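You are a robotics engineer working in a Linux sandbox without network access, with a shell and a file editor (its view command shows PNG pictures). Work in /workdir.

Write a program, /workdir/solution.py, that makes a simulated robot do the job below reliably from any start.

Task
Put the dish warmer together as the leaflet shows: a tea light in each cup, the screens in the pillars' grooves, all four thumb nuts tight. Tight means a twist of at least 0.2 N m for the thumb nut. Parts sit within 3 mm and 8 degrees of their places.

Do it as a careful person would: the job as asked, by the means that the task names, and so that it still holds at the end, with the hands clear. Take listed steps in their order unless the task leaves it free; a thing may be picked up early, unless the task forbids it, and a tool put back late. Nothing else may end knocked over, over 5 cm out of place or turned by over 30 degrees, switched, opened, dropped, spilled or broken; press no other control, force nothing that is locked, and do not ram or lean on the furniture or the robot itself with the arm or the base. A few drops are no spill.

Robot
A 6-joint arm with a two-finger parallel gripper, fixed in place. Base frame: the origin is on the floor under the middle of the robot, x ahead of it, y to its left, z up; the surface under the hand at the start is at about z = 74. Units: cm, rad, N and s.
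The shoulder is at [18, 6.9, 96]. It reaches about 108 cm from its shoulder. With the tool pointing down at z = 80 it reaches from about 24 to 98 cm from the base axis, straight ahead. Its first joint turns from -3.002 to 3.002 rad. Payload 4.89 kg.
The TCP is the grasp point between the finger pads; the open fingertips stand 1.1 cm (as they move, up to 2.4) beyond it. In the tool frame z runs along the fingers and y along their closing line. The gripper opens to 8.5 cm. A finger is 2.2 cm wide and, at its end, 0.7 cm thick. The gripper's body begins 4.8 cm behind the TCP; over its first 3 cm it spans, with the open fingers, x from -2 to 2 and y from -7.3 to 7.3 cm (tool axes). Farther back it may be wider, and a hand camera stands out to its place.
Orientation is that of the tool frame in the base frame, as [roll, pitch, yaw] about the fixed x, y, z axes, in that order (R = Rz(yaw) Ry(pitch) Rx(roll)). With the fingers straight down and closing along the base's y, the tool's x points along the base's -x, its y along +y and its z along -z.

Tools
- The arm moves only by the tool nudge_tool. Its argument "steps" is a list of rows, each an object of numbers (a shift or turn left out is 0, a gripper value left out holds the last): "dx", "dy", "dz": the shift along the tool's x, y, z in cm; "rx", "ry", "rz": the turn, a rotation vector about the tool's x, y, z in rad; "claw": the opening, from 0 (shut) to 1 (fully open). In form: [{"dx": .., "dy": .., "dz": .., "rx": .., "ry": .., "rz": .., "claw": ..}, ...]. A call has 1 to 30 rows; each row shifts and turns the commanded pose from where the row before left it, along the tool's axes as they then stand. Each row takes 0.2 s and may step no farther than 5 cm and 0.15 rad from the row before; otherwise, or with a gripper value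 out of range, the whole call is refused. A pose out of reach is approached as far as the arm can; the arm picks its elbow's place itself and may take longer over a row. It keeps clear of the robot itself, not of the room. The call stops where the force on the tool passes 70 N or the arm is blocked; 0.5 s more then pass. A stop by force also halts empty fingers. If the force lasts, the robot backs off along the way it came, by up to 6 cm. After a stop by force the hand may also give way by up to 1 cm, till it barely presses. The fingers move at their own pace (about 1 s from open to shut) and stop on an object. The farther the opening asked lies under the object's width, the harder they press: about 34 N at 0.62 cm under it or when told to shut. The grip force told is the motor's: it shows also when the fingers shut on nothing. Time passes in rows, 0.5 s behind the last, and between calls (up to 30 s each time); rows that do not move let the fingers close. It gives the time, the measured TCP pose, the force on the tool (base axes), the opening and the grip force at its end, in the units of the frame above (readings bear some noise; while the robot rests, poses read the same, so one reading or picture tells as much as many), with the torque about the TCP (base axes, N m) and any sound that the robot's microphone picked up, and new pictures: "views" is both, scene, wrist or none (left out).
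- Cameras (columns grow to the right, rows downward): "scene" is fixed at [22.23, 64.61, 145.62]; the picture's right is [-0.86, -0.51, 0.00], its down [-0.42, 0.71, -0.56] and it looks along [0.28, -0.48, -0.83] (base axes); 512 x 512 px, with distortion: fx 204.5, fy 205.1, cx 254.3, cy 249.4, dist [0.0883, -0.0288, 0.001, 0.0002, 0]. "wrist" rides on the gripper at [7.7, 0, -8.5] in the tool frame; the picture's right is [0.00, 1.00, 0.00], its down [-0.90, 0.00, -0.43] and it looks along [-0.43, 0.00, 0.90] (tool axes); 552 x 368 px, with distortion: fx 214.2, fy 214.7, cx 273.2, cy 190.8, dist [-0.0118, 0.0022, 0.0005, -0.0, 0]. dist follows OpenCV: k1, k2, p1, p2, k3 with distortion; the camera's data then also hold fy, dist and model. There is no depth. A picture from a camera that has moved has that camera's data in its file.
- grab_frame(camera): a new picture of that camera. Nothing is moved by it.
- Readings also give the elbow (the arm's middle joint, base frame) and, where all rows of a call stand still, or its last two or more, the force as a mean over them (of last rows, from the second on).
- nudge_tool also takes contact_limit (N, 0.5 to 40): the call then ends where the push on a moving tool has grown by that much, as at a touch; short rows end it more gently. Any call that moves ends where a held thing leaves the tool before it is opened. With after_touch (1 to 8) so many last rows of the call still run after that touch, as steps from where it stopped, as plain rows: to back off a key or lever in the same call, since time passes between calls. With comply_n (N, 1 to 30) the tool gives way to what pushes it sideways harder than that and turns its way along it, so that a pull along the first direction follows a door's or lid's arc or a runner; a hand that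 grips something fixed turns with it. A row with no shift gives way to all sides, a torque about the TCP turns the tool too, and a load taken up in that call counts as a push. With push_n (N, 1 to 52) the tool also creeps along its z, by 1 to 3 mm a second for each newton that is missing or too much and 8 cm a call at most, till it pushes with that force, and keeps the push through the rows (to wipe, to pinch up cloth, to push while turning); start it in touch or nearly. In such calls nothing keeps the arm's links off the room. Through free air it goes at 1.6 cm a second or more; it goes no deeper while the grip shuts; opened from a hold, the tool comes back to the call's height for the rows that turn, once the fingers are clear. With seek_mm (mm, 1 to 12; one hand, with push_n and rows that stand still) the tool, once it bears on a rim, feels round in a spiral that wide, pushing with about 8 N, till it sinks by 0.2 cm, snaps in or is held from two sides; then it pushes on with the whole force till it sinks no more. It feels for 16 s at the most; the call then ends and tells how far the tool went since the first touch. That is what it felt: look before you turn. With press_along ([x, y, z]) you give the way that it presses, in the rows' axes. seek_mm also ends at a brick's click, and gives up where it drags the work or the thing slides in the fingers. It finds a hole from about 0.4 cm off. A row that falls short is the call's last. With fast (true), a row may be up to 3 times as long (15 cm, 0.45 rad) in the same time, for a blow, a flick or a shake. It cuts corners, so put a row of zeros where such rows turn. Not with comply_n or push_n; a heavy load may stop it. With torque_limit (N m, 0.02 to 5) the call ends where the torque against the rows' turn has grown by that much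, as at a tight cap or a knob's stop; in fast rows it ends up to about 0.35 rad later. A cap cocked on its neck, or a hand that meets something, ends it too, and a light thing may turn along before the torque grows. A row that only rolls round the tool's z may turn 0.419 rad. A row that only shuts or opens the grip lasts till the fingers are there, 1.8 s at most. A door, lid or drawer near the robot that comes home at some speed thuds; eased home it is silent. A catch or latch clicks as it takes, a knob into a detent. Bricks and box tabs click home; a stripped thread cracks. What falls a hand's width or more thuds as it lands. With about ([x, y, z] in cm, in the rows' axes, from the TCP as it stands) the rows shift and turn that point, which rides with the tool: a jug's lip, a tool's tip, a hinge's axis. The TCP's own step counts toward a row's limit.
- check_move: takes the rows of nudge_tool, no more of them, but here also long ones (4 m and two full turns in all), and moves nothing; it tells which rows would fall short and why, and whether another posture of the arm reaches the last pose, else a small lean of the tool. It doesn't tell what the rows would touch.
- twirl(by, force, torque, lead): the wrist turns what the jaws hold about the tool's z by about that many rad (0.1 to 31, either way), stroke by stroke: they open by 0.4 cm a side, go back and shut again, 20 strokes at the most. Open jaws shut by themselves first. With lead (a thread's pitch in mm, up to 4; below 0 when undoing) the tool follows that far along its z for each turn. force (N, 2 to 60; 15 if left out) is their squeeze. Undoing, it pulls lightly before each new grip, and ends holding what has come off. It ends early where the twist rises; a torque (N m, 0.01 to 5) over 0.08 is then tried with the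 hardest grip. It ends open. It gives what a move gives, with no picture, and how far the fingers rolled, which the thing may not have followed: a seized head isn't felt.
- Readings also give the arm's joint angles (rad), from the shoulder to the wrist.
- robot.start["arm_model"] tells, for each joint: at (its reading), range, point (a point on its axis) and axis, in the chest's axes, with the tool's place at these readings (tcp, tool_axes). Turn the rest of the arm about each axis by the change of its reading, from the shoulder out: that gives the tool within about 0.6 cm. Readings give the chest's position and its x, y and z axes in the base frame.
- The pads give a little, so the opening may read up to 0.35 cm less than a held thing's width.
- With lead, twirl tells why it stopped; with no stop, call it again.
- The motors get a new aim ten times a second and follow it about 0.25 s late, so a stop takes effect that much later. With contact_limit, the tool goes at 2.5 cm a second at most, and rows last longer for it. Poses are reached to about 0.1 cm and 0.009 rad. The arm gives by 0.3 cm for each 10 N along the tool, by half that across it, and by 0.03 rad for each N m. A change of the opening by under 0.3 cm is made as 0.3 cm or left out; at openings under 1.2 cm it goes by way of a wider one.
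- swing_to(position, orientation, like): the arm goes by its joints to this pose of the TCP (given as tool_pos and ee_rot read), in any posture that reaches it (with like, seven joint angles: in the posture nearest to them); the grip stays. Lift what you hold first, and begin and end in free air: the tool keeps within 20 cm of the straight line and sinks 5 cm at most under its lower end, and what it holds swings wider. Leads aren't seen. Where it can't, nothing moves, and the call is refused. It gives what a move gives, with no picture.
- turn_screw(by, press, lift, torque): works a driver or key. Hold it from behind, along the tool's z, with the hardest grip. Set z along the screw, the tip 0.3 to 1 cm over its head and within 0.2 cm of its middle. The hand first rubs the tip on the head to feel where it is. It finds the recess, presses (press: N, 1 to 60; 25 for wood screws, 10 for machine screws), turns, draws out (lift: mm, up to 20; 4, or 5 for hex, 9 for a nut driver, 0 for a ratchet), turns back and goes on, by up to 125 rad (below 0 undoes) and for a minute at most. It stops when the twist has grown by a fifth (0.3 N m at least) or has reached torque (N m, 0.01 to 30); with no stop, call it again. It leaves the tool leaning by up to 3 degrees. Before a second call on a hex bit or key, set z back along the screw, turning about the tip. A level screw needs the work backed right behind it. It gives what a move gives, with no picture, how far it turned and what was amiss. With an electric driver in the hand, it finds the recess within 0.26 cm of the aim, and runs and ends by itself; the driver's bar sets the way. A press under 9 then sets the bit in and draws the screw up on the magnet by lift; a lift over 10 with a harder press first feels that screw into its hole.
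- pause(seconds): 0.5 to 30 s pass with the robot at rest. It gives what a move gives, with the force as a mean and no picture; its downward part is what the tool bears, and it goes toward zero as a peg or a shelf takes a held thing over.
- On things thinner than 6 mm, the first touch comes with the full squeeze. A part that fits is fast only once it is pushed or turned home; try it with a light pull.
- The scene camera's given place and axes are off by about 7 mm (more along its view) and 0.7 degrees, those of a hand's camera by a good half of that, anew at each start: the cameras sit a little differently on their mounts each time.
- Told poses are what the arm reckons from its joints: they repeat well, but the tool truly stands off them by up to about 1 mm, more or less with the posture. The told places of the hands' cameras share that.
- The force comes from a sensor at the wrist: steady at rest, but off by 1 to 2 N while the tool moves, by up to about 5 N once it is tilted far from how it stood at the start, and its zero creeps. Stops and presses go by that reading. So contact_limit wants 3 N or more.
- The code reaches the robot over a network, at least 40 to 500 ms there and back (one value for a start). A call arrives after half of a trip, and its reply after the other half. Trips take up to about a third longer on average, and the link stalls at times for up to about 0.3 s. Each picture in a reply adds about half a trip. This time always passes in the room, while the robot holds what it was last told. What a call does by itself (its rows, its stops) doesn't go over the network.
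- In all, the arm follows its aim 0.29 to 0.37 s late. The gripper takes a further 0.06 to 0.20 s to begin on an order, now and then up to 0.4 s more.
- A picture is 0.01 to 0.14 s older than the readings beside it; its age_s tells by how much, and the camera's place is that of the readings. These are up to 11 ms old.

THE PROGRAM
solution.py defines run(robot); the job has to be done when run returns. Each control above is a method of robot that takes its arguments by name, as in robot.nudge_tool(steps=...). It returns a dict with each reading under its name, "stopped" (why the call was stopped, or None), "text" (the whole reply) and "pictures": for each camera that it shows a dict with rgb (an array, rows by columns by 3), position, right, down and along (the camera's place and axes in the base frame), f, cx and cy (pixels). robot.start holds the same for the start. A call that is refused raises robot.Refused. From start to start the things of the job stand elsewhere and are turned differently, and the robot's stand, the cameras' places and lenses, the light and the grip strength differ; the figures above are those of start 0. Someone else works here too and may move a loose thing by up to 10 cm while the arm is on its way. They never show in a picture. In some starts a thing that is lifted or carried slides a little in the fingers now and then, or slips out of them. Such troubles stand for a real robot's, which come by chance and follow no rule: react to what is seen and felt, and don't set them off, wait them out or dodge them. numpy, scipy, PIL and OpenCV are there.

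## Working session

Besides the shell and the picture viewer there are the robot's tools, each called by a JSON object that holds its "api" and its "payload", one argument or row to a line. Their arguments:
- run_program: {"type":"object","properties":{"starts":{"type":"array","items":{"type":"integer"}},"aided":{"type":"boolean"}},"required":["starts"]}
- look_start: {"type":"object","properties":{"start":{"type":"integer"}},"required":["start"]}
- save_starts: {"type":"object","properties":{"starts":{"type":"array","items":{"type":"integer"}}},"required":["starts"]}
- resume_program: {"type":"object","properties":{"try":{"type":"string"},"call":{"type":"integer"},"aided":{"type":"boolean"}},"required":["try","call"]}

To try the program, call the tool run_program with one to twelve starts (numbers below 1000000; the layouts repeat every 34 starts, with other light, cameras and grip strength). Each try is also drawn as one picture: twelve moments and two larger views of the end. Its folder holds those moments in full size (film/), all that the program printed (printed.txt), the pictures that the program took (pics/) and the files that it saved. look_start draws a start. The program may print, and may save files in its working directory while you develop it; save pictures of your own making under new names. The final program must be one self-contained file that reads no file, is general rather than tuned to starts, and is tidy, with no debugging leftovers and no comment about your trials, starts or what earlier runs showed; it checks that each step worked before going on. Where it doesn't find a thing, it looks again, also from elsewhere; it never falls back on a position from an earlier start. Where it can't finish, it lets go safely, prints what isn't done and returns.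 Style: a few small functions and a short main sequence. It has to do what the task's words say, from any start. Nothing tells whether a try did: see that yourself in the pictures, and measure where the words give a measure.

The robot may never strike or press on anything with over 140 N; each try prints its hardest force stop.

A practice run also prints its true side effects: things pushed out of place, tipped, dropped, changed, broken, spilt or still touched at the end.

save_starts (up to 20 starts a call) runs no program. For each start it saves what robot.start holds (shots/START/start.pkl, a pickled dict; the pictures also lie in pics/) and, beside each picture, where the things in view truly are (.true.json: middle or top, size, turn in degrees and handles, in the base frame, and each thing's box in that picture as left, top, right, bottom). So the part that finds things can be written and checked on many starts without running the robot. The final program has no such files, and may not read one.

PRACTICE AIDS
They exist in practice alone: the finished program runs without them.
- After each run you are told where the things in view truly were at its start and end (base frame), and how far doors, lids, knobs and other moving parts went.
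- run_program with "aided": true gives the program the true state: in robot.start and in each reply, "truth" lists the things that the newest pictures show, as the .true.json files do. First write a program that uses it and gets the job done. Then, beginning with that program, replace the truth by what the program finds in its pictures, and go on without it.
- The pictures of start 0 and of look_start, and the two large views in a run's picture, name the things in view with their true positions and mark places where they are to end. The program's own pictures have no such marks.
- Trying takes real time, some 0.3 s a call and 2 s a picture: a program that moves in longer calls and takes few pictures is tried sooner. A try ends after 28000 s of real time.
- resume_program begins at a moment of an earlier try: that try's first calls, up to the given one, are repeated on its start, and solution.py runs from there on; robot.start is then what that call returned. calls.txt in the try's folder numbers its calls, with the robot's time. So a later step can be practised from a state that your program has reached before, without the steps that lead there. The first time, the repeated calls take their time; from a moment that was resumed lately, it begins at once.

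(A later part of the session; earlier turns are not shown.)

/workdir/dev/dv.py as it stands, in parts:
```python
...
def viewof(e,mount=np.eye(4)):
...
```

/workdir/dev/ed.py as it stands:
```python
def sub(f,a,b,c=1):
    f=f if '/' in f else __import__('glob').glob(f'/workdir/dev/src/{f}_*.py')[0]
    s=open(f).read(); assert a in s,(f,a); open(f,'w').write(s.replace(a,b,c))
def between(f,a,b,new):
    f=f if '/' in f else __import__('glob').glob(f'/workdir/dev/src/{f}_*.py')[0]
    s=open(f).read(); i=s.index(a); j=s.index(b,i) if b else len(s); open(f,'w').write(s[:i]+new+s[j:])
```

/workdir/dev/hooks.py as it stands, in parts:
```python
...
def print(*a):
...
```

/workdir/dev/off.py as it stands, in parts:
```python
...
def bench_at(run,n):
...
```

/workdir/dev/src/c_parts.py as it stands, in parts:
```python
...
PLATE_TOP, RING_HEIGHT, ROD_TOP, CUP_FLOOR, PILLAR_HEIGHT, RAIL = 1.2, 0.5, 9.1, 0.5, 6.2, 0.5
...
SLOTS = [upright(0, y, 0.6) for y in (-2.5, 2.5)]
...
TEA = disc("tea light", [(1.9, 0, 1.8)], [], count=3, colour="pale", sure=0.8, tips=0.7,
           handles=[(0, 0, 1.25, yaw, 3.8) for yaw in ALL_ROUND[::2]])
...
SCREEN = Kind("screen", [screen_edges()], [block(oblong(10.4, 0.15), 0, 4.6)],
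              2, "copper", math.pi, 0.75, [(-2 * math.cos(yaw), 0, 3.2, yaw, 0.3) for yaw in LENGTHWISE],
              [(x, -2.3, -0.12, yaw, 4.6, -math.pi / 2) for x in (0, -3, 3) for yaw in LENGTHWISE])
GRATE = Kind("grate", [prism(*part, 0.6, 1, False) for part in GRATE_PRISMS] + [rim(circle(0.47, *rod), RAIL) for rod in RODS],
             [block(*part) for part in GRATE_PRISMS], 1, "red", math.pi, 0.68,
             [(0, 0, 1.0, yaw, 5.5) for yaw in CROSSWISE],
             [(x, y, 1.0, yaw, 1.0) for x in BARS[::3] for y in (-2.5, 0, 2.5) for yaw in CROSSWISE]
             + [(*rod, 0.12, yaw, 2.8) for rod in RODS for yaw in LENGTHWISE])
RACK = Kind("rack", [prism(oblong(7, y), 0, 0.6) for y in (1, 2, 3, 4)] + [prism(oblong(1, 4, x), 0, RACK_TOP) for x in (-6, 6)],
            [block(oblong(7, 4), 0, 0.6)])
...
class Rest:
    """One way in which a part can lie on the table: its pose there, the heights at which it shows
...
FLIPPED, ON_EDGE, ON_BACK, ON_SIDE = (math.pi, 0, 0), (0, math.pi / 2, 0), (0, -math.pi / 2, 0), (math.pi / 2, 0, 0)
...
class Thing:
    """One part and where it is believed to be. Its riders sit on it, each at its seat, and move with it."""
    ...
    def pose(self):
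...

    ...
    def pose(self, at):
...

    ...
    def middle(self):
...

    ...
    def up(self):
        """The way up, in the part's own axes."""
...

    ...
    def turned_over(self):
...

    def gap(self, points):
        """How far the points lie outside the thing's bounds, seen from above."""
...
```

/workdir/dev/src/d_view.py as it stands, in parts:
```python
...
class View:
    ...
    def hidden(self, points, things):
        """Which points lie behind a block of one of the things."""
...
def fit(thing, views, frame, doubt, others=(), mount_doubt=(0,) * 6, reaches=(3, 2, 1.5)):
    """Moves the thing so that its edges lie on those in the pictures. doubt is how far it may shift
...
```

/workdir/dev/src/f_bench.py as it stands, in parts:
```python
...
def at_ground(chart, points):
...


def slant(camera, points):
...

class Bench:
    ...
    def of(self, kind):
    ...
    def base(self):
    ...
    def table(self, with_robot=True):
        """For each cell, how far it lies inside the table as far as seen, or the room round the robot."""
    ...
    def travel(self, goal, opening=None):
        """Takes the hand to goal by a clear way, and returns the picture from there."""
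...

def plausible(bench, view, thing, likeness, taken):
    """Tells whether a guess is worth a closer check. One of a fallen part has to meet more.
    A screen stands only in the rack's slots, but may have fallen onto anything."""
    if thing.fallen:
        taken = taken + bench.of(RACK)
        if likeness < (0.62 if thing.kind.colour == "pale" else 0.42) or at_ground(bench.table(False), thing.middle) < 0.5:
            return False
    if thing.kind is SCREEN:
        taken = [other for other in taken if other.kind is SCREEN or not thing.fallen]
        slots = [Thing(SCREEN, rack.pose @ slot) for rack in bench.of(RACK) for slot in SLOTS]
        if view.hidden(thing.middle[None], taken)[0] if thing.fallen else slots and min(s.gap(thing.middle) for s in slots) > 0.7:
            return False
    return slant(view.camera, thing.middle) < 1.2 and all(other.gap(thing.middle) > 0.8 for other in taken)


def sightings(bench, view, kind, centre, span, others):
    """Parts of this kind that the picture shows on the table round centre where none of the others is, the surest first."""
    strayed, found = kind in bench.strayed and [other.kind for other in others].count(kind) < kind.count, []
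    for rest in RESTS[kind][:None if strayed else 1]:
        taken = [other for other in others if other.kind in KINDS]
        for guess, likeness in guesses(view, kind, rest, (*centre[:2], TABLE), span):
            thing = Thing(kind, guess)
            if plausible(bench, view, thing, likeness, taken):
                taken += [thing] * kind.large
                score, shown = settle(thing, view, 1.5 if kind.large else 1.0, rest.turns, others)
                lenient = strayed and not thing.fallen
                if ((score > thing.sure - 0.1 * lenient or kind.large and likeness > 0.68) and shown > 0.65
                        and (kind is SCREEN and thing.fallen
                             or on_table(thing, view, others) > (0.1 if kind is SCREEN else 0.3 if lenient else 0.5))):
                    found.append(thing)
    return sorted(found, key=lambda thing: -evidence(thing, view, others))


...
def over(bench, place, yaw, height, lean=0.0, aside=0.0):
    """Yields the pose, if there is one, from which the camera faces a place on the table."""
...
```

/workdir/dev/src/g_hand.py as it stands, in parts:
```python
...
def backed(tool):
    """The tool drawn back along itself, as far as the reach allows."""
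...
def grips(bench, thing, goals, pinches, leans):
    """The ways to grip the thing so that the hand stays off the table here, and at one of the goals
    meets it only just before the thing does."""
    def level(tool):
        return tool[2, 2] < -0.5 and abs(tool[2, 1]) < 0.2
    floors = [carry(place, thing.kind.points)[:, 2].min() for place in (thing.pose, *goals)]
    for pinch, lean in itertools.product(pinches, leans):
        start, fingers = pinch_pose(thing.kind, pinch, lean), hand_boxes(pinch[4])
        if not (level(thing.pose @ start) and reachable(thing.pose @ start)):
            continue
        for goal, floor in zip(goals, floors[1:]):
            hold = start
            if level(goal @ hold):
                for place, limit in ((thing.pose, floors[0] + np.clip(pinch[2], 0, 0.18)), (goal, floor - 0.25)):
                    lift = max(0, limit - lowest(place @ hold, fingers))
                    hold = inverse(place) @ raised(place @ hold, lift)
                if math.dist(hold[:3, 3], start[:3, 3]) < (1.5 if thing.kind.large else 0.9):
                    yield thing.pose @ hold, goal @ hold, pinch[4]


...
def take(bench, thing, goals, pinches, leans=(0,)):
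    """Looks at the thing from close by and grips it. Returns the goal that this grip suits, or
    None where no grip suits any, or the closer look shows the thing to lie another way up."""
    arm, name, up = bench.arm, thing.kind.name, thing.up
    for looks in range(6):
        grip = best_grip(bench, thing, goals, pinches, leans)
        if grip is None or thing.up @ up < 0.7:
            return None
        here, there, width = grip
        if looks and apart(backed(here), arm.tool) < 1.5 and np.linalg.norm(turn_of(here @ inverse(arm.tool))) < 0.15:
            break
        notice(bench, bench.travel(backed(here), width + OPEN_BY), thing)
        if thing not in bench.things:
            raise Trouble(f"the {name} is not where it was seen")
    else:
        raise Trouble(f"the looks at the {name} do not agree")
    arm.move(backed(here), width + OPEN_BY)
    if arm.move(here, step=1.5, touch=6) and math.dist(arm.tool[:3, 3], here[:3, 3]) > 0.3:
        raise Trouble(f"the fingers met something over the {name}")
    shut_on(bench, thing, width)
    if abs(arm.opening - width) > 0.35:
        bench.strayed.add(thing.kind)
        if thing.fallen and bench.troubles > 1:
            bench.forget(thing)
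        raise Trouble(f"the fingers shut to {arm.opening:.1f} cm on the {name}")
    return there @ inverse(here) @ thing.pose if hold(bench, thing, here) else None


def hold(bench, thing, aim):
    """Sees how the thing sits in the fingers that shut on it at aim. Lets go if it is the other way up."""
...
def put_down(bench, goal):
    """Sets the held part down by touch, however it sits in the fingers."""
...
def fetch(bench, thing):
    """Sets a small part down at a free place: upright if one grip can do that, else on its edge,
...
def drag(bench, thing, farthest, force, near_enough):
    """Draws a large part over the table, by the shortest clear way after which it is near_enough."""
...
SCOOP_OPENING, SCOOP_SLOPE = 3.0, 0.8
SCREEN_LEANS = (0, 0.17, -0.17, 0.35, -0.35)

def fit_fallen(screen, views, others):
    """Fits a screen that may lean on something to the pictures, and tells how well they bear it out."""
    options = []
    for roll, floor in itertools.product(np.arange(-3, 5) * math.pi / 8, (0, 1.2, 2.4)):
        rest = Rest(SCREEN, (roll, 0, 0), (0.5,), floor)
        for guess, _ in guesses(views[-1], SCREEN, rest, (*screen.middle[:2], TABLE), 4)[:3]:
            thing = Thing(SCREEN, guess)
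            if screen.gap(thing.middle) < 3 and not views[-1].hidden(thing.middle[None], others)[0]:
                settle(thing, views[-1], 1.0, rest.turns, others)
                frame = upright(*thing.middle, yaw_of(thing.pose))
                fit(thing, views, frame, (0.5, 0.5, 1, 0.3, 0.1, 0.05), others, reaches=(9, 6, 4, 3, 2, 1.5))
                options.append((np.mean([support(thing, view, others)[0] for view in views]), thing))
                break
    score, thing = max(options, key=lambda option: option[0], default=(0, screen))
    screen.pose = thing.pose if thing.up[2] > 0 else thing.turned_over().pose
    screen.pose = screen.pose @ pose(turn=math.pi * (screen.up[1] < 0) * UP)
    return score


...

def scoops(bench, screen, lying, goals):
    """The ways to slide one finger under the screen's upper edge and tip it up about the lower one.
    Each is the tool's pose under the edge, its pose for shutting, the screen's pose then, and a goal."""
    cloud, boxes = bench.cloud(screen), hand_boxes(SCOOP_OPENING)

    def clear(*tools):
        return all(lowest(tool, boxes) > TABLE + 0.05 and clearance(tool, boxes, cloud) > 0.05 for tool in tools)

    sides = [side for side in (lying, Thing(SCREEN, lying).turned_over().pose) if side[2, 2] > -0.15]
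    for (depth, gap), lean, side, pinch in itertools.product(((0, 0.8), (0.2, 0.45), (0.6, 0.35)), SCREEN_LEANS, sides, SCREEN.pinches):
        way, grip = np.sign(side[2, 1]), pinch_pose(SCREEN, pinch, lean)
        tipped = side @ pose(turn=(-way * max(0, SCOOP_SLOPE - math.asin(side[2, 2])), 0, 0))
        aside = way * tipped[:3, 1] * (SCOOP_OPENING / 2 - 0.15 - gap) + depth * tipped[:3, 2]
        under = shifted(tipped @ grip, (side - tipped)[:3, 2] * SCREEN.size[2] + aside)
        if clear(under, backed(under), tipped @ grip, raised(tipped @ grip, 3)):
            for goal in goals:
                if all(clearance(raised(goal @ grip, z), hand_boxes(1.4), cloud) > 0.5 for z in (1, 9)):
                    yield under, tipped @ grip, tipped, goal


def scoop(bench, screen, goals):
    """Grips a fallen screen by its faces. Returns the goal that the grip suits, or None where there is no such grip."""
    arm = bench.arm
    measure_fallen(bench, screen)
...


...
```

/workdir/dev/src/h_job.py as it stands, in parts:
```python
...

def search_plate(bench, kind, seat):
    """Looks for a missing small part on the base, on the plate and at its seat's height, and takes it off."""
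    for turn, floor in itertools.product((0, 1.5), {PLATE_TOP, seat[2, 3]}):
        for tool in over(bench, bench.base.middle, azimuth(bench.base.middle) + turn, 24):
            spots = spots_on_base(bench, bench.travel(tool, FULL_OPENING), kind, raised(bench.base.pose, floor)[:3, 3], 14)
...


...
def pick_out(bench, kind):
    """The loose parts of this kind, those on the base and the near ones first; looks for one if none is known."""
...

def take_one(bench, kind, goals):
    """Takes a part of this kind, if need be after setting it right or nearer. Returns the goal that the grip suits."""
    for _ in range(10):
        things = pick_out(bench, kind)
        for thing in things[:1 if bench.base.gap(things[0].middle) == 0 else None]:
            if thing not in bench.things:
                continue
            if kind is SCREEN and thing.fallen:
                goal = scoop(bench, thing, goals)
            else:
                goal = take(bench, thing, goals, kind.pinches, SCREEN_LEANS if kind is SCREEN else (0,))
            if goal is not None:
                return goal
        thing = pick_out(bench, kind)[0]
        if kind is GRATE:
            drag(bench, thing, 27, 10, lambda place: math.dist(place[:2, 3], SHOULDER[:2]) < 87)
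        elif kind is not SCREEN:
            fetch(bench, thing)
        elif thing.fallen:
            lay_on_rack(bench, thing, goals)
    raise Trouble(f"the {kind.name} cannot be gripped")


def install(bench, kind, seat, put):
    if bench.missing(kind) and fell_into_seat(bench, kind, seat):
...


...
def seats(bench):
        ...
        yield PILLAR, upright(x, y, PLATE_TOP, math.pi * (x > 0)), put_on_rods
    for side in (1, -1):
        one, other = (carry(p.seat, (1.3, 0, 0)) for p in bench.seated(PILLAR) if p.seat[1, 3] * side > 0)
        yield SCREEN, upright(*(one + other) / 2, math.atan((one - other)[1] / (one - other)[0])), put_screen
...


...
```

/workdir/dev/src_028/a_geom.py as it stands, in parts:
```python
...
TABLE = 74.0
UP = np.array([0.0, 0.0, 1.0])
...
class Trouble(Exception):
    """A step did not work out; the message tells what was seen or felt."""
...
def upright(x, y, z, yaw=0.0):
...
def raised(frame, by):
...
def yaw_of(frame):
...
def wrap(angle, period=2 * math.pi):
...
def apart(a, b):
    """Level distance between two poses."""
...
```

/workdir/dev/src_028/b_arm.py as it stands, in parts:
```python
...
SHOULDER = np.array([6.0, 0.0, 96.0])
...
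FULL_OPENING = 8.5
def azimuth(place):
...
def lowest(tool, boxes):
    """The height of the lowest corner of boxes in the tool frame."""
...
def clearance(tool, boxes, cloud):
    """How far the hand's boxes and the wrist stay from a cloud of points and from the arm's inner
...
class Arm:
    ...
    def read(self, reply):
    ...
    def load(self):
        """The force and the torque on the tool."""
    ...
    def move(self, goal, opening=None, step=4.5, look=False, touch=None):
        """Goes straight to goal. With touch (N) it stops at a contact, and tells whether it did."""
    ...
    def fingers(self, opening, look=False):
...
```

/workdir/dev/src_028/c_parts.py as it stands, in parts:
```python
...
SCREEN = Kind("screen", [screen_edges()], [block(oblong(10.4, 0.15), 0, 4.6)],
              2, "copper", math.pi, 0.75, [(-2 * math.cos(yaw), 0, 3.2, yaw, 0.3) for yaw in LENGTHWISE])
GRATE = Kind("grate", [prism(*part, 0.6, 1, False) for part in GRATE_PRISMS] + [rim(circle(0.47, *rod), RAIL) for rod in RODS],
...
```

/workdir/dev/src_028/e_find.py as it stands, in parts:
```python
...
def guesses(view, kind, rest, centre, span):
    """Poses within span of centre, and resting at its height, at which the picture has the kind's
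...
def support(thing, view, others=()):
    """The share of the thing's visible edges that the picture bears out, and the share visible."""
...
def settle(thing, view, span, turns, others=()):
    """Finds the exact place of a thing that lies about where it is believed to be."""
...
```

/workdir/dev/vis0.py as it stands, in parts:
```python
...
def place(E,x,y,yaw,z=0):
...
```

{"api": "run_program", "payload": {
  "starts": [0,1,2,3],
  "aided": true
}}

```text
start 0: the program ran to its end; ended at 176 s after 46 calls; force stops 0; side effects: none; picture: runs/029_start0/film.png
truly, at the start (base frame, cm): warmer base middle [62.7, 16.0, 78.5], turned -92.0 degrees; candle cup middle [65.0, -24.1, 74.7], turned 19.0 degrees; tea light middle [42.8, 9.6, 74.9], turned -47.0 degrees; candle cup middle [37.7, -1.5, 74.7], turned -35.0 degrees; tea light middle [72.9, -7.0, 74.9], turned 76.0 degrees; candle cup middle [63.1, -8.7, 74.7], turned -75.0 degrees; tea light middle [74.7, 14.2, 74.9], turned -11.0 degrees; grooved pillar middle [75.4, 27.7, 77.1], turned -52.0 degrees; grooved pillar middle [44.2, -11.9, 77.1], turned -35.0 degrees; grooved pillar middle [46.8, -20.2, 77.1], turned -70.0 degrees; grooved pillar middle [54.1, -7.9, 77.1], turned 73.0 degrees; wind screen middle [64.0, 44.0, 76.9], turned 0.0 degrees; wind screen middle [64.0, 39.0, 76.9], turned 0.0 degrees; top grate middle [49.9, 60.4, 75.1], turned 9.0 degrees; thumb nut middle [48.8, 16.8, 74.7], turned 85.0 degrees; thumb nut middle [75.8, 3.6, 74.7], turned 165.0 degrees
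truly, at the end (base frame, cm): warmer base middle [62.7, 16.0, 78.5], turned -92.0 degrees; candle cup middle [65.0, -24.1, 74.7], turned 19.0 degrees; tea light middle [42.8, 9.6, 74.9], turned -47.0 degrees; candle cup middle [37.7, -1.5, 74.7], turned -35.0 degrees; tea light middle [72.9, -7.0, 74.9], turned 76.0 degrees; candle cup middle [63.1, -8.7, 74.7], turned -75.0 degrees; tea light middle [74.7, 14.2, 74.9], turned -11.0 degrees; grooved pillar middle [75.4, 27.7, 77.1], turned -52.0 degrees; grooved pillar middle [44.2, -11.9, 77.1], turned -35.0 degrees; grooved pillar middle [46.8, -20.2, 77.1], turned -70.0 degrees; grooved pillar middle [54.1, -7.9, 77.1], turned 73.0 degrees; wind screen middle [64.0, 44.0, 76.9], turned 0.0 degrees; wind screen middle [63.9, 39.0, 76.9], turned 0.0 degrees; top grate middle [49.9, 60.4, 75.1], turned 9.0 degrees; thumb nut middle [48.8, 16.8, 74.7], turned 85.0 degrees; thumb nut middle [75.8, 3.6, 74.7], turned 165.0 degrees
[34] drop from [-2.1 -2.4 15. ]
[37] fell [([64.0, 44.0, 76.9], 0, 0.0, [74.6, 79.2]), ([63.9, 39.0, 76.9], 0, 0.0, [74.6, 79.2])]
[46] known [([64.1, 44.2, 76.9], [0.0, 0.0, 1.0])]
[46] NOT FOUND
cpu 40 seated 0

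start 1: the program ran to its end; ended at 167 s after 63 calls; force stops 0; side effects: none; picture: runs/029_start1/film.png
truly, at the start (base frame, cm): warmer base middle [65.2, -27.0, 78.5], turned -134.0 degrees; candle cup middle [48.1, -41.5, 74.7], turned 10.0 degrees; tea light middle [61.6, -48.0, 74.9], turned 3.0 degrees; candle cup middle [71.7, -41.9, 74.7], turned 23.0 degrees; tea light middle [42.4, -57.1, 74.9], turned 70.0 degrees; candle cup middle [27.9, -40.4, 74.7], turned 51.0 degrees; tea light middle [41.4, -45.3, 74.9], turned 127.0 degrees; grooved pillar middle [49.3, -12.8, 77.1], turned 128.0 degrees; grooved pillar middle [77.7, -36.8, 77.1], turned 108.0 degrees; grooved pillar middle [60.9, -56.6, 77.1], turned -58.0 degrees; grooved pillar middle [22.6, -30.2, 77.1], turned 145.0 degrees; wind screen middle [83.4, -14.1, 76.9], turned -45.0 degrees; wind screen middle [79.9, -17.6, 76.9], turned -45.0 degrees; top grate middle [99.3, -11.5, 75.1], turned 139.0 degrees; thumb nut middle [56.2, -44.6, 74.7], turned 167.0 degrees; thumb nut middle [51.5, -58.8, 74.7], turned -103.0 degrees
truly, at the end (base frame, cm): warmer base middle [65.2, -27.0, 78.5], turned -134.0 degrees; candle cup middle [48.1, -41.5, 74.7], turned 10.0 degrees; tea light middle [61.6, -48.0, 74.9], turned 3.0 degrees; candle cup middle [71.7, -41.9, 74.7], turned 23.0 degrees; tea light middle [42.4, -57.1, 74.9], turned 70.0 degrees; candle cup middle [27.9, -40.4, 74.7], turned 51.0 degrees; tea light middle [41.4, -45.3, 74.9], turned 127.0 degrees; grooved pillar middle [49.3, -12.8, 77.1], turned 128.0 degrees; grooved pillar middle [77.7, -36.8, 77.1], turned 108.0 degrees; grooved pillar middle [60.9, -56.6, 77.1], turned -58.0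 degrees; grooved pillar middle [22.6, -30.2, 77.1], turned 145.0 degrees; wind screen middle [83.4, -14.1, 76.9], turned -45.0 degrees; wind screen middle [78.6, -20.0, 75.9], turned -46.0 degrees; top grate middle [99.3, -11.5, 75.1], turned 139.0 degrees; thumb nut middle [56.2, -44.6, 74.7], turned 167.0 degrees; thumb nut middle [51.5, -58.8, 74.7], turned -103.0 degrees
[25] drop from [ 2.7  9.  13.7]
[28] fell [([83.4, -14.1, 76.9], 0, -45.0, [74.6, 79.2]), ([78.6, -20.0, 75.9], 104, -46.0, [75.2, 76.6])]
[31] known [([83.5, -14.2, 76.9], [0.0, 0.0, 1.0]), ([78.8, -19.7, 74.6], [0.0, 1.0, 0.0])]
[34] measured 0.89 [ 78.68 -20.02  75.94] [-0.    0.95  0.3 ] 134.4 floor 75.11
[34] lay_on_rack
[34] Trouble there is no room to grip the fallen screen
[35] then [([83.4, -14.1, 76.9], 0, -45.0, [74.6, 79.2]), ([78.6, -20.0, 75.9], 104, -46.0, [75.2, 76.6])]
[38] known [([83.6, -14.1, 76.9], [0.0, 0.0, 1.0]), ([78.7, -20.0, 75.9], [-0.0, 0.95, 0.3])]
[41] measured 0.89 [ 78.66 -19.97  75.98] [-0.    0.95  0.3 ] 134.4 floor 75.13
[41] lay_on_rack
[41] Trouble there is no room to grip the fallen screen
[42] then [([83.4, -14.1, 76.9], 0, -45.0, [74.6, 79.2]), ([78.6, -20.0, 75.9], 104, -46.0, [75.2, 76.6])]
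[45] known [([83.5, -14.1, 76.9], [0.0, 0.0, 1.0]), ([78.7, -20.0, 76.0], [-0.0, 0.95, 0.3])]
[48] measured 0.87 [ 78.67 -20.    75.95] [-0.    0.95  0.3 ] 134.4 floor 75.12
[48] lay_on_rack
[48] Trouble there is no room to grip the fallen screen
[49] then [([83.4, -14.1, 76.9], 0, -45.0, [74.6, 79.2]), ([78.6, -20.0, 75.9], 104, -46.0, [75.2, 76.6])]
[52] known [([83.5, -14.1, 76.9], [0.0, 0.0, 1.0]), ([78.7, -20.0, 76.0], [-0.0, 0.95, 0.3])]
[55] measured 0.9 [ 78.66 -20.    75.9 ] [-0.    0.96  0.29] 134.3 floor 75.06
[55] lay_on_rack
[55] Trouble there is no room to grip the fallen screen
[56] then [([83.4, -14.1, 76.9], 0, -45.0, [74.6, 79.2]), ([78.6, -20.0, 75.9], 104, -46.0, [75.2, 76.6])]
[59] known [([83.5, -14.1, 76.9], [0.0, 0.0, 1.0]), ([78.7, -20.0, 75.9], [-0.0, 0.96, 0.29])]
[62] measured 0.86 [ 78.69 -20.02  75.95] [0.   0.95 0.3 ] 134.4 floor 75.09
[62] lay_on_rack
[62] Trouble there is no room to grip the fallen screen
[63] then [([83.4, -14.1, 76.9], 0, -45.0, [74.6, 79.2]), ([78.6, -20.0, 75.9], 104, -46.0, [75.2, 76.6])]
cpu 47 seated 0

start 2: the program ran to its end; ended at 192 s after 63 calls; force stops 0; side effects: none; picture: runs/029_start2/film.png
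truly, at the start (base frame, cm): warmer base middle [75.7, -26.2, 78.5], turned -135.0 degrees; candle cup middle [77.1, -5.6, 74.7], turned -156.0 degrees; tea light middle [73.1, -73.6, 74.9], turned -158.0 degrees; candle cup middle [40.3, -31.7, 74.7], turned -130.0 degrees; tea light middle [74.0, -44.3, 74.9], turned 95.0 degrees; candle cup middle [69.7, -59.2, 74.7], turned -116.0 degrees; tea light middle [55.1, -34.4, 74.9], turned 23.0 degrees; grooved pillar middle [49.0, -62.8, 77.1], turned -22.0 degrees; grooved pillar middle [62.9, -45.5, 77.1], turned -25.0 degrees; grooved pillar middle [34.9, -38.3, 77.1], turned -36.0 degrees; grooved pillar middle [62.2, -57.9, 77.1], turned -48.0 degrees; wind screen middle [94.0, -10.6, 76.9], turned -45.0 degrees; wind screen middle [90.5, -14.1, 76.9], turned -45.0 degrees; top grate middle [105.5, 2.5, 75.1], turned 153.0 degrees; thumb nut middle [56.8, -52.7, 74.7], turned -34.0 degrees; thumb nut middle [47.1, -50.5, 74.7], turned 18.0 degrees
truly, at the end (base frame, cm): warmer base middle [75.7, -26.2, 78.5], turned -135.0 degrees; candle cup middle [77.1, -5.6, 74.7], turned -156.0 degrees; tea light middle [73.1, -73.6, 74.9], turned -158.0 degrees; candle cup middle [40.3, -31.7, 74.7], turned -130.0 degrees; tea light middle [74.0, -44.3, 74.9], turned 95.0 degrees; candle cup middle [69.7, -59.2, 74.7], turned -116.0 degrees; tea light middle [55.1, -34.4, 74.9], turned 23.0 degrees; grooved pillar middle [62.9, -45.5, 77.1], turned -25.0 degrees; grooved pillar middle [34.9, -38.3, 77.1], turned -36.0 degrees; grooved pillar middle [62.2, -57.9, 77.1], turned -48.0 degrees; wind screen middle [94.0, -10.6, 76.9], turned -45.0 degrees; wind screen middle [87.3, -16.4, 74.9], turned -45.0 degrees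; top grate middle [105.5, 2.5, 75.1], turned 153.0 degrees; thumb nut middle [67.4, -13.2, 74.7], turned 92.0 degrees; leaflet middle [98.7, -44.4, 87.3], turned -138.0 degrees
[25] drop from [ 2.1  8.  10.6]
[28] fell [([94.0, -10.6, 76.9], 0, -45.0, [74.6, 79.2]), ([87.3, -16.4, 74.9], 72, -45.0, [74.0, 75.7])]
[31] known [([94.0, -10.6, 76.9], [0.0, 0.0, 1.0]), ([87.2, -16.6, 74.6], [0.0, 1.0, 0.0])]
[34] measured 0.8 [ 87.38 -16.43  74.88] [-0.01  0.92  0.39] -45.5 floor 73.71
[34] lay_on_rack
[34] Trouble there is no room to grip the fallen screen
[35] then [([94.0, -10.6, 76.9], 0, -45.0, [74.6, 79.2]), ([87.3, -16.4, 74.9], 72, -45.0, [74.0, 75.7])]
[38] known [([94.1, -10.5, 76.9], [0.0, 0.0, 1.0]), ([87.4, -16.4, 74.9], [-0.01, 0.92, 0.39])]
[41] measured 0.81 [ 87.39 -16.44  74.9 ] [-0.02  0.92  0.38] -45.5 floor 73.7
[41] lay_on_rack
[41] Trouble there is no room to grip the fallen screen
[42] then [([94.0, -10.6, 76.9], 0, -45.0, [74.6, 79.2]), ([87.3, -16.4, 74.9], 72, -45.0, [74.0, 75.7])]
[45] known [([94.1, -10.5, 76.9], [0.0, 0.0, 1.0]), ([87.4, -16.4, 74.9], [-0.02, 0.92, 0.38])]
[48] measured 0.81 [ 87.38 -16.41  74.9 ] [-0.01  0.93  0.38] -45.5 floor 73.85
[48] lay_on_rack
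[48] Trouble there is no room to grip the fallen screen
[49] then [([94.0, -10.6, 76.9], 0, -45.0, [74.6, 79.2]), ([87.3, -16.4, 74.9], 72, -45.0, [74.0, 75.7])]
[52] known [([94.1, -10.5, 76.9], [0.0, 0.0, 1.0]), ([87.4, -16.4, 74.9], [-0.01, 0.93, 0.38])]
[55] measured 0.8 [ 87.38 -16.41  74.91] [-0.01  0.92  0.38] -45.5 floor 73.79
[55] lay_on_rack
[55] Trouble there is no room to grip the fallen screen
[56] then [([94.0, -10.6, 76.9], 0, -45.0, [74.6, 79.2]), ([87.3, -16.4, 74.9], 72, -45.0, [74.0, 75.7])]
[59] known [([94.0, -10.5, 76.9], [0.0, 0.0, 1.0]), ([87.4, -16.4, 74.9], [-0.01, 0.92, 0.38])]
[62] measured 0.84 [ 87.38 -16.42  74.89] [-0.01  0.93  0.38] -45.5 floor 73.75
[62] lay_on_rack
[62] Trouble there is no room to grip the fallen screen
[63] then [([94.0, -10.6, 76.9], 0, -45.0, [74.6, 79.2]), ([87.3, -16.4, 74.9], 72, -45.0, [74.0, 75.7])]
cpu 44 seated 0

start 3: the program ran to its end; ended at 247 s after 86 calls; force stops 0; side effects: none; picture: runs/029_start3/film.png
truly, at the start (base frame, cm): warmer base middle [73.7, -30.2, 78.5], turned 40.0 degrees; candle cup middle [47.8, -68.5, 74.7], turned -19.0 degrees; tea light middle [52.2, -30.3, 74.9], turned -126.0 degrees; candle cup middle [32.1, -59.3, 74.7], turned -48.0 degrees; tea light middle [63.0, -48.9, 74.9], turned 46.0 degrees; candle cup middle [39.6, -41.3, 74.7], turned 62.0 degrees; tea light middle [64.1, -62.8, 74.9], turned 33.0 degrees; grooved pillar middle [89.3, -32.6, 77.1], turned -12.0 degrees; grooved pillar middle [45.5, -58.1, 77.1], turned 94.0 degrees; grooved pillar middle [36.7, -33.5, 77.1], turned -157.0 degrees; grooved pillar middle [83.0, -44.5, 77.1], turned 104.0 degrees; wind screen middle [94.0, -17.7, 76.9], turned -45.0 degrees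; wind screen middle [90.5, -21.2, 76.9], turned -45.0 degrees; top grate middle [111.3, -1.5, 75.1], turned 127.0 degrees; thumb nut middle [61.5, -55.6, 74.7], turned -39.0 degrees; thumb nut middle [66.7, -71.1, 74.7], turned 101.0 degrees
truly, at the end (base frame, cm): warmer base middle [72.9, -30.6, 78.5], turned 42.0 degrees; tea light middle [52.2, -30.3, 74.9], turned -126.0 degrees; tea light middle [63.0, -48.9, 74.9], turned 46.0 degrees; candle cup middle [39.6, -41.3, 74.7], turned 62.0 degrees; tea light middle [64.1, -62.8, 74.9], turned 33.0 degrees; grooved pillar middle [89.3, -32.6, 77.1], turned -12.0 degrees; grooved pillar middle [36.7, -33.5, 77.1], turned -157.0 degrees; grooved pillar middle [83.0, -44.5, 77.1], turned 104.0 degrees; wind screen middle [94.0, -17.7, 76.9], turned -45.0 degrees; wind screen middle [87.2, -22.8, 75.2], turned -45.0 degrees; top grate middle [111.3, -1.5, 75.1], turned 127.0 degrees; thumb nut middle [71.0, -58.2, 74.7], turned 167.0 degrees; leaflet middle [95.7, -57.5, 87.3], turned -137.0 degrees
[27] drop from [2.  3.  9.2]
[30] fell [([94.0, -17.7, 76.9], 0, -45.0, [74.6, 79.2]), ([90.0, -21.6, 78.3], 0, -46.0, [76.0, 80.6])]
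[33] known [([93.9, -17.6, 76.9], [0.0, 0.0, 1.0]), ([90.7, -22.2, 76.9], [0.0, 0.0, 1.0])]
[36] Trouble the screen is not where it was seen
[37] then [([94.0, -17.7, 76.9], 0, -45.0, [74.6, 79.2]), ([90.0, -21.6, 78.3], 0, -46.0, [76.0, 80.6])]
[42] known [([94.0, -17.6, 76.9], [0.0, 0.0, 1.0]), ([90.0, -21.4, 76.9], [0.0, 0.0, 1.0])]
[45] Trouble the screen is not where it was seen
[46] then [([94.0, -17.7, 76.9], 0, -45.0, [74.6, 79.2]), ([90.0, -21.6, 78.3], 0, -46.0, [76.0, 80.6])]
[51] known [([93.9, -17.6, 76.9], [0.0, 0.0, 1.0]), ([90.0, -21.4, 76.9], [0.0, 0.0, 1.0])]
[52] Trouble the screen is not where it was seen
[53] then [([94.0, -17.7, 76.9], 0, -45.0, [74.6, 79.2]), ([90.0, -21.6, 78.3], 0, -46.0, [76.0, 80.6])]
[59] known [([94.0, -17.6, 76.9], [0.0, 0.0, 1.0]), ([89.6, -21.8, 76.9], [0.0, 0.0, 1.0])]
[67] GOT [([94.0, -17.7, 76.9], 0, -45.0, [74.6, 79.2]), ([90.0, -21.5, 83.4], 0, -46.0, [81.1, 85.7])]
[67] believed [ 89.96 -21.41  82.01]
[69] drop from [ 3.7  9.6 11.6]
[72] fell [([94.0, -17.7, 76.9], 0, -45.0, [74.6, 79.2]), ([87.2, -22.8, 75.2], 63, -45.0, [74.0, 76.4])]
[75] known [([93.9, -17.7, 76.9], [0.0, 0.0, 1.0]), ([87.1, -22.5, 74.6], [0.0, 1.0, 0.0])]
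[78] measured 0.93 [ 87.06 -22.77  75.29] [0.01 0.88 0.48] 134.7 floor 73.96
[78] lay_on_rack
[78] Trouble there is no room to grip the fallen screen
[79] then [([94.0, -17.7, 76.9], 0, -45.0, [74.6, 79.2]), ([87.2, -22.8, 75.2], 63, -45.0, [74.0, 76.4])]
[82] known [([94.0, -17.6, 76.9], [0.0, 0.0, 1.0]), ([87.1, -22.8, 75.3], [0.01, 0.88, 0.48])]
[85] measured 0.89 [ 87.08 -22.79  75.3 ] [0.02 0.88 0.47] 134.8 floor 73.93
[85] lay_on_rack
[85] Trouble there is no room to grip the fallen screen
[86] then [([94.0, -17.7, 76.9], 0, -45.0, [74.6, 79.2]), ([87.2, -22.8, 75.2], 63, -45.0, [74.0, 76.4])]
cpu 47 seated 0
```

```bash
cd /workdir && python3 dev/lv.py 029_start0 3 0.95 38-46 && cp dev/out/a.jpg dev/out/b.jpg && python3 dev/lv.py 029_start3 3 0.95 32-34 49-51 76-78
```

```text
(no output)
```

View /workdir/dev/out/b.jpg

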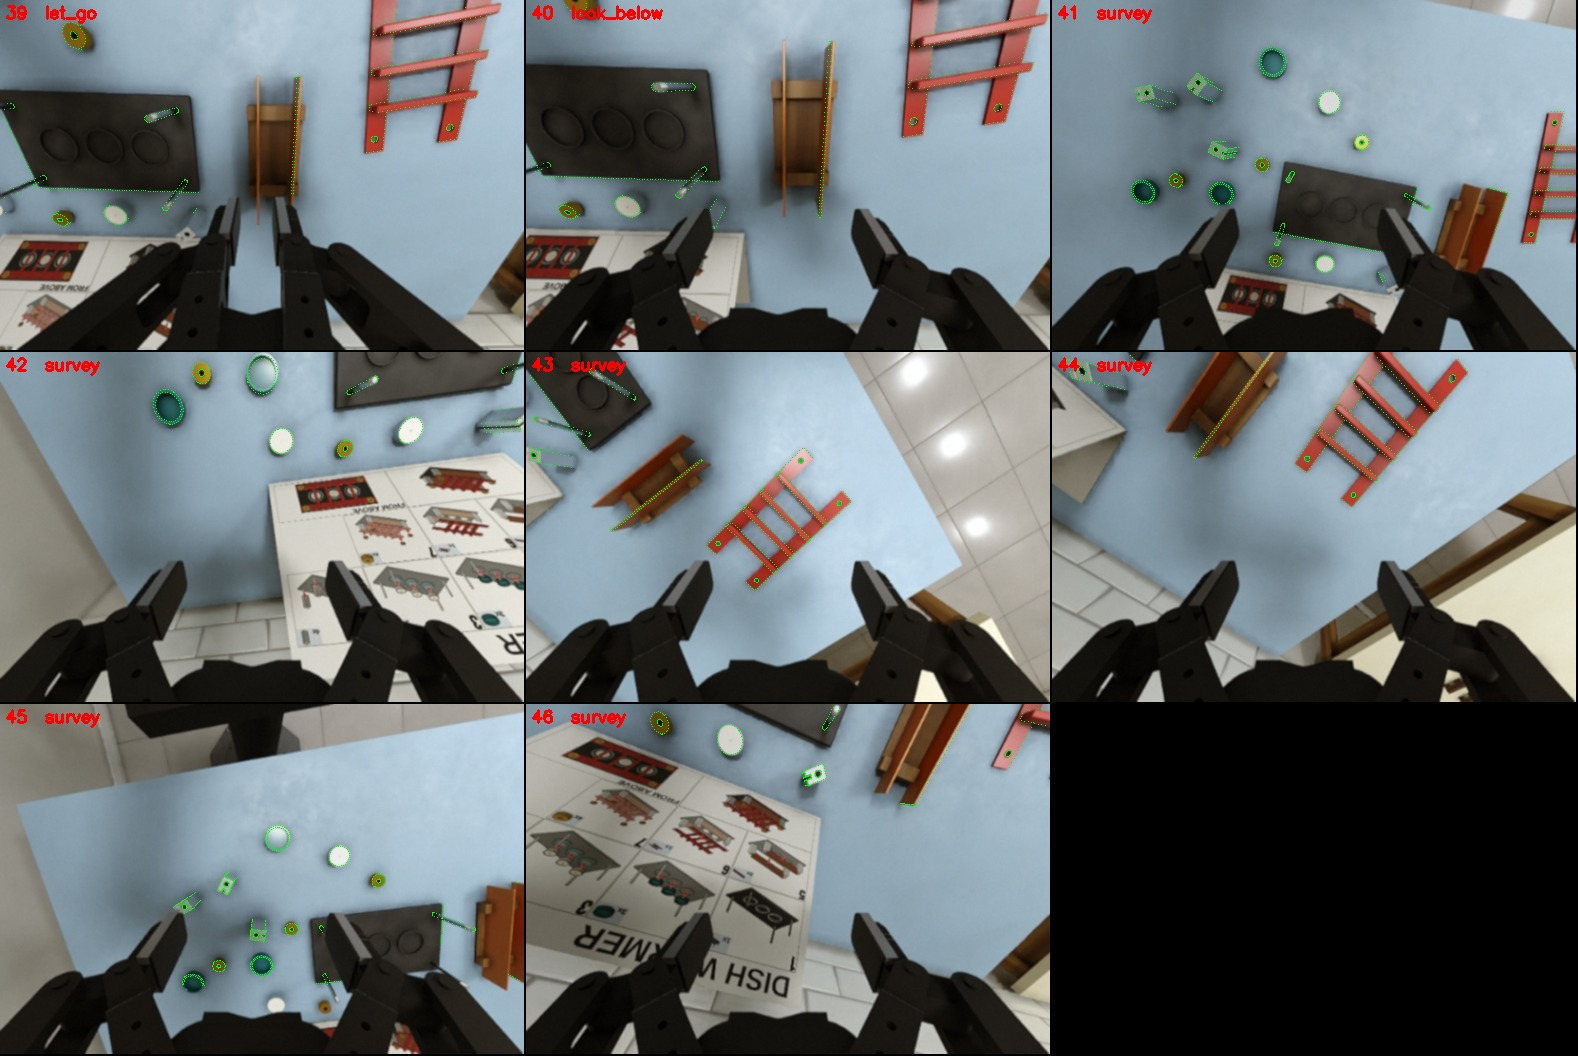

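View /workdir/dev/out/a.jpg

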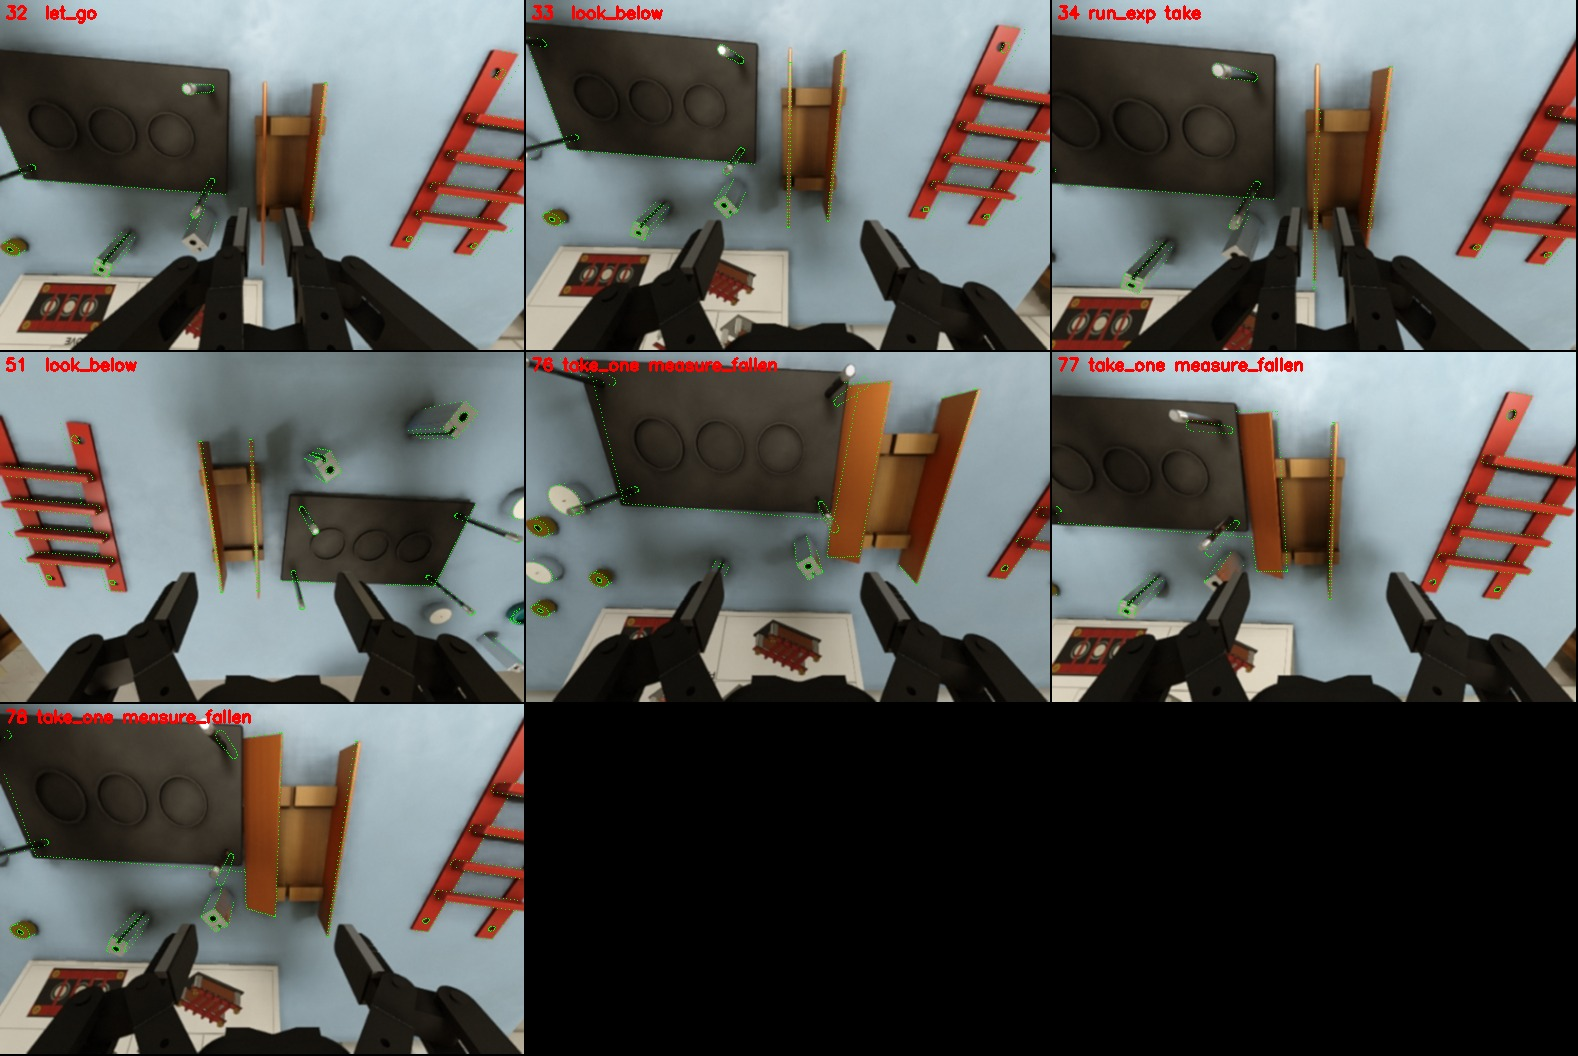

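```bash
cd /workdir && python3 - <<'E'
import sys; sys.path.insert(0,'dev')
from ed import *
sub('c','''[(-2 * math.cos(yaw), 0, 3.2, yaw, 0.3) for yaw in LENGTHWISE],
              [(x, -2.3, -0.12, yaw, 4.6, -math.pi / 2) for x in (0, -3, 3) for yaw in LENGTHWISE])''','''[(-2 * math.cos(yaw), 0, 3.2, yaw, 0.3) for yaw in LENGTHWISE])''')
sub('g','floors[0] + np.clip(pinch[2], 0, 0.18)','max(TABLE, floors[0] + min(0.18, pinch[2]))')
sub('g','''    if abs(arm.opening - width) > 0.35:''','''    if abs(arm.opening - width) > (0.7 if thing.fallen and thing.kind.large else 0.35):''')
between('f','def plausible(','def sightings(','''def plausible(bench, view, thing, likeness, taken):
    """Tells whether a guess is worth a closer check. One of a fallen part has to meet more.
    A screen that has left the rack may lie on anything."""
    if thing.fallen:
        taken = taken + bench.of(RACK)
        if likeness < (0.62 if thing.kind.colour == "pale" else 0.42) or at_ground(bench.table(False), thing.middle) < 0.5:
            return False
    if thing.kind is SCREEN and bench.of(RACK):
        taken = [other for other in taken if other.kind is SCREEN]
        if not thing.fallen or view.hidden(thing.middle[None], taken)[0]:
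            return False
    return slant(view.camera, thing.middle) < 1.2 and all(other.gap(thing.middle) > 0.8 for other in taken)


''')
between('g','def fit_fallen(','def scoops(','''def fit_fallen(place, views, others):
    """The screen near a place that the pictures bear out best, at any height and slope, and how well they do."""
    options, screens = [], [other for other in others if other.kind is SCREEN]
    for view, roll, floor in itertools.product(views, np.arange(-2, 4) * math.pi / 6, (0.5, 2.5)):
        rest = Rest(SCREEN, (roll, 0, 0), (0.3, 0.7), floor)
        things = (Thing(SCREEN, guess) for guess, _ in guesses(view, SCREEN, rest, (*place[:2], TABLE), 6))
        for thing in itertools.islice((thing for thing in things if not view.hidden(thing.middle[None], screens)[0]), 1):
            settle(thing, view, 1.0, rest.turns, others)
            frame = upright(*thing.middle, yaw_of(thing.pose))
            fit(thing, views, frame, (0.5, 0.5, 1, 0.3, 0.1, 0.05), others, reaches=(9, 6, 4, 3, 2, 1.5))
            if all(other.gap(thing.middle) > 0.5 for other in screens):
                options.append((np.mean([support(thing, view, others)[0] for view in views]), thing))
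    return max(options, key=lambda option: option[0], default=(0, None))


def find_fallen(bench, place, yaw):
    """Looks at a place from three sides, and notes and returns the screen that lies or stands there.
    Its pose is so chosen that its y and z point upward."""
    yaw = azimuth(place) + wrap(yaw - azimuth(place), math.pi)
    views = [bench.travel(tool, FULL_OPENING) for aside in (-8, 8, 0) for tool in over(bench, place, yaw, 17, 0, aside)]
    score, screen = fit_fallen(place, views, bench.things)
    if score < 0.5:
        return None
    screen = screen if screen.up[2] > 0 else screen.turned_over()
    screen.pose = raised(screen.pose, max(0, TABLE - screen.floor)) @ pose(turn=math.pi * (screen.up[1] < 0) * UP)
    if abs(screen.up[1]) < 0.1:
        screen.pose = upright(*screen.pose[:3, 3], yaw_of(screen.pose))
    bench.things.append(screen)
    return screen


''')
between('g','def scoop(bench',None,'''def scoop(bench, screen, under, shut, tipped):
    arm = bench.arm
    bench.travel(backed(under), SCOOP_OPENING)
    arm.move(under, step=1, touch=6)
    arm.move(shut, step=0.7)
    arm.fingers(0)
    arm.move(raised(arm.aim, 1.5), step=1, look=True)
    if arm.opening > 0.7:
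        raise Trouble("the fingers did not get the fallen screen by its faces")
    screen.pose = raised(tipped, 1.5)
    try:
        hold(bench, screen, arm.aim)
    finally:
        slots = [rack.pose @ slot for rack in bench.of(RACK) for slot in SLOTS]
        screen.home = max(slots, default=tipped, key=lambda slot: min(
            (apart(slot, other.pose) for other in bench.of(SCREEN) if other is not screen), default=0))


def lay_out(bench, screen, goals):
    """Takes a fallen screen by its long edges and lays it on the tea lights, its upper edge jutting out."""
    slope = math.asin(screen.up[2])
    width = SCREEN.size[2] * math.cos(slope) + SCREEN.size[1] * math.sin(slope)
    pinches = [(x, -SCREEN.size[2] / 2 * math.cos(slope), -0.45, yaw, width, slope - math.pi / 2)
               for x in (0, -5, 5, -9, 9, -10, 10) for yaw in LENGTHWISE]
    places = [bench.base.pose @ pose(turn=yaw * UP) @ pose((x, 1.3, PLATE_TOP + CUP_FLOOR + TEA.size[2] + 0.15), ON_SIDE)
              for yaw in LENGTHWISE for x in (0, -2.5, 2.5)]
    places = [place @ pose(turn=(-slope, 0, 0)) for place in places if any(scoops(bench, screen, place, goals))]
    goal = take(bench, screen, places, pinches, SCREEN_LEANS)
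    if goal is None:
        raise Trouble("there is no room to grip the fallen screen")
    put_down(bench, goal)


def take_fallen(bench, sighted, goals):
    """Grips a fallen screen by its faces and returns the goal that the grip suits, or lays it out for that."""
    bench.things.remove(sighted)
    screen = find_fallen(bench, sighted.middle, yaw_of(sighted.pose))
    if screen is None:
        bench.mirages.append(sighted)
    elif screen.fallen:
        for *poses, goal in scoops(bench, screen, screen.pose, goals):
            scoop(bench, screen, *poses)
            return goal
        lay_out(bench, screen, goals)


''')
sub('g','''        return all(lowest(tool, boxes) > TABLE + 0.05 and clearance(tool, boxes, cloud) > 0.05 for tool in tools)''',
'''        return all(lowest(tool, boxes) > TABLE + 0.05 + PLATE_TOP * (bench.base.gap(tool[:3, 3]) == 0)
                   and clearance(tool, boxes, cloud) > 0.05 for tool in tools)''')
between('h','def take_one(','def install(','''def take_one(bench, kind, goals):
    """Takes a part of this kind, if need be after setting it right or nearer. Returns the goal that the grip suits."""
    for _ in range(10):
        things = pick_out(bench, kind)
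        for thing in things[:1 if bench.base.gap(things[0].middle) == 0 else None]:
            if thing in bench.things and not (kind is SCREEN and thing.fallen):
                goal = take(bench, thing, goals, kind.pinches, SCREEN_LEANS if kind is SCREEN else (0,))
                if goal is not None:
                    return goal
        things = pick_out(bench, kind)
        if kind is GRATE:
            drag(bench, things[0], 27, 10, lambda place: math.dist(place[:2, 3], SHOULDER[:2]) < 87)
        elif kind is not SCREEN:
            fetch(bench, things[0])
        elif any(thing.fallen for thing in things):
            goal = take_fallen(bench, next(thing for thing in things if thing.fallen), goals)
            if goal is not None:
                return goal
    raise Trouble(f"the {kind.name} cannot be gripped")


''')
sub('h','''            search_plate(bench, kind, seat)
''','''            search_plate(bench, kind, seat)
        for rack in bench.of(RACK) * (kind is SCREEN):
            find_fallen(bench, rack.middle, yaw_of(rack.pose))
''')
sub('h','''    for side in (1, -1):
''','''    for side in sorted((1, -1), key=lambda side: side * bench.base.pose[:3, 1] @ (SHOULDER - bench.base.middle)):
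''')
E
cat > dev/k30.py <<'E'
exec(open('/workdir/dev/off.py').read())
for run,ns in (('029_start1',(32,33,34)),('029_start2',(32,33,34)),('029_start3',(76,77,78))):
    b=bench_at(run,ns[-1]); V=[viewof([e for e in b.L if e['n']==n][0],b.mount) for n in ns]
    s=[t for t in b.things if t.kind is SCREEN and t.fallen][0]; b.things.remove(s); t0=time.time()
    sc,t=fit_fallen(s.middle,V,b.things); print(run,round(sc,2),t.middle,t.up,round(time.time()-t0,1))
E
python3 dev/k30.py; python3 -c "
import json,glob
t=json.load(open(glob.glob('/workdir/shots/0/pics/*scene*.true.json')[0]))
print([x for x in t if 'tea' in x['name']][0])"; for r in 47 49 51 53 54 55 56; do python3 - <<E
import pickle
L=pickle.load(open('/workdir/runs/028_start$r/log.pkl','rb'))
n=[e['n'] for e in L if 'put_screen' in e['stack']][0]
k=[e['n'] for e in L if e['n']<n and 'check_seat' in e['stack']][-1]
print($r,k,n)
E
done
```

```text
029_start1 0.88 [ 78.678 -20.021  75.942] [ 0.    -0.954 -0.3  ] 10.9
029_start2 0.79 [ 87.393 -16.417  74.9  ] [ 0.012 -0.924  0.382] 10.3
029_start3 0.93 [ 87.052 -22.781  75.328] [ 0.013 -0.88  -0.475] 10.3
47 193 199
49 188 194
51 195 200
53 216 222
54 210 216
55 206 212
56 192 198Traceback (most recent call last):
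  File "<string>", line 4, in <module>
    print([x for x in t if 'tea' in x['name']][0])
                                    ~^^^^^^^^
TypeError: string indices must be integers, not 'str'
```

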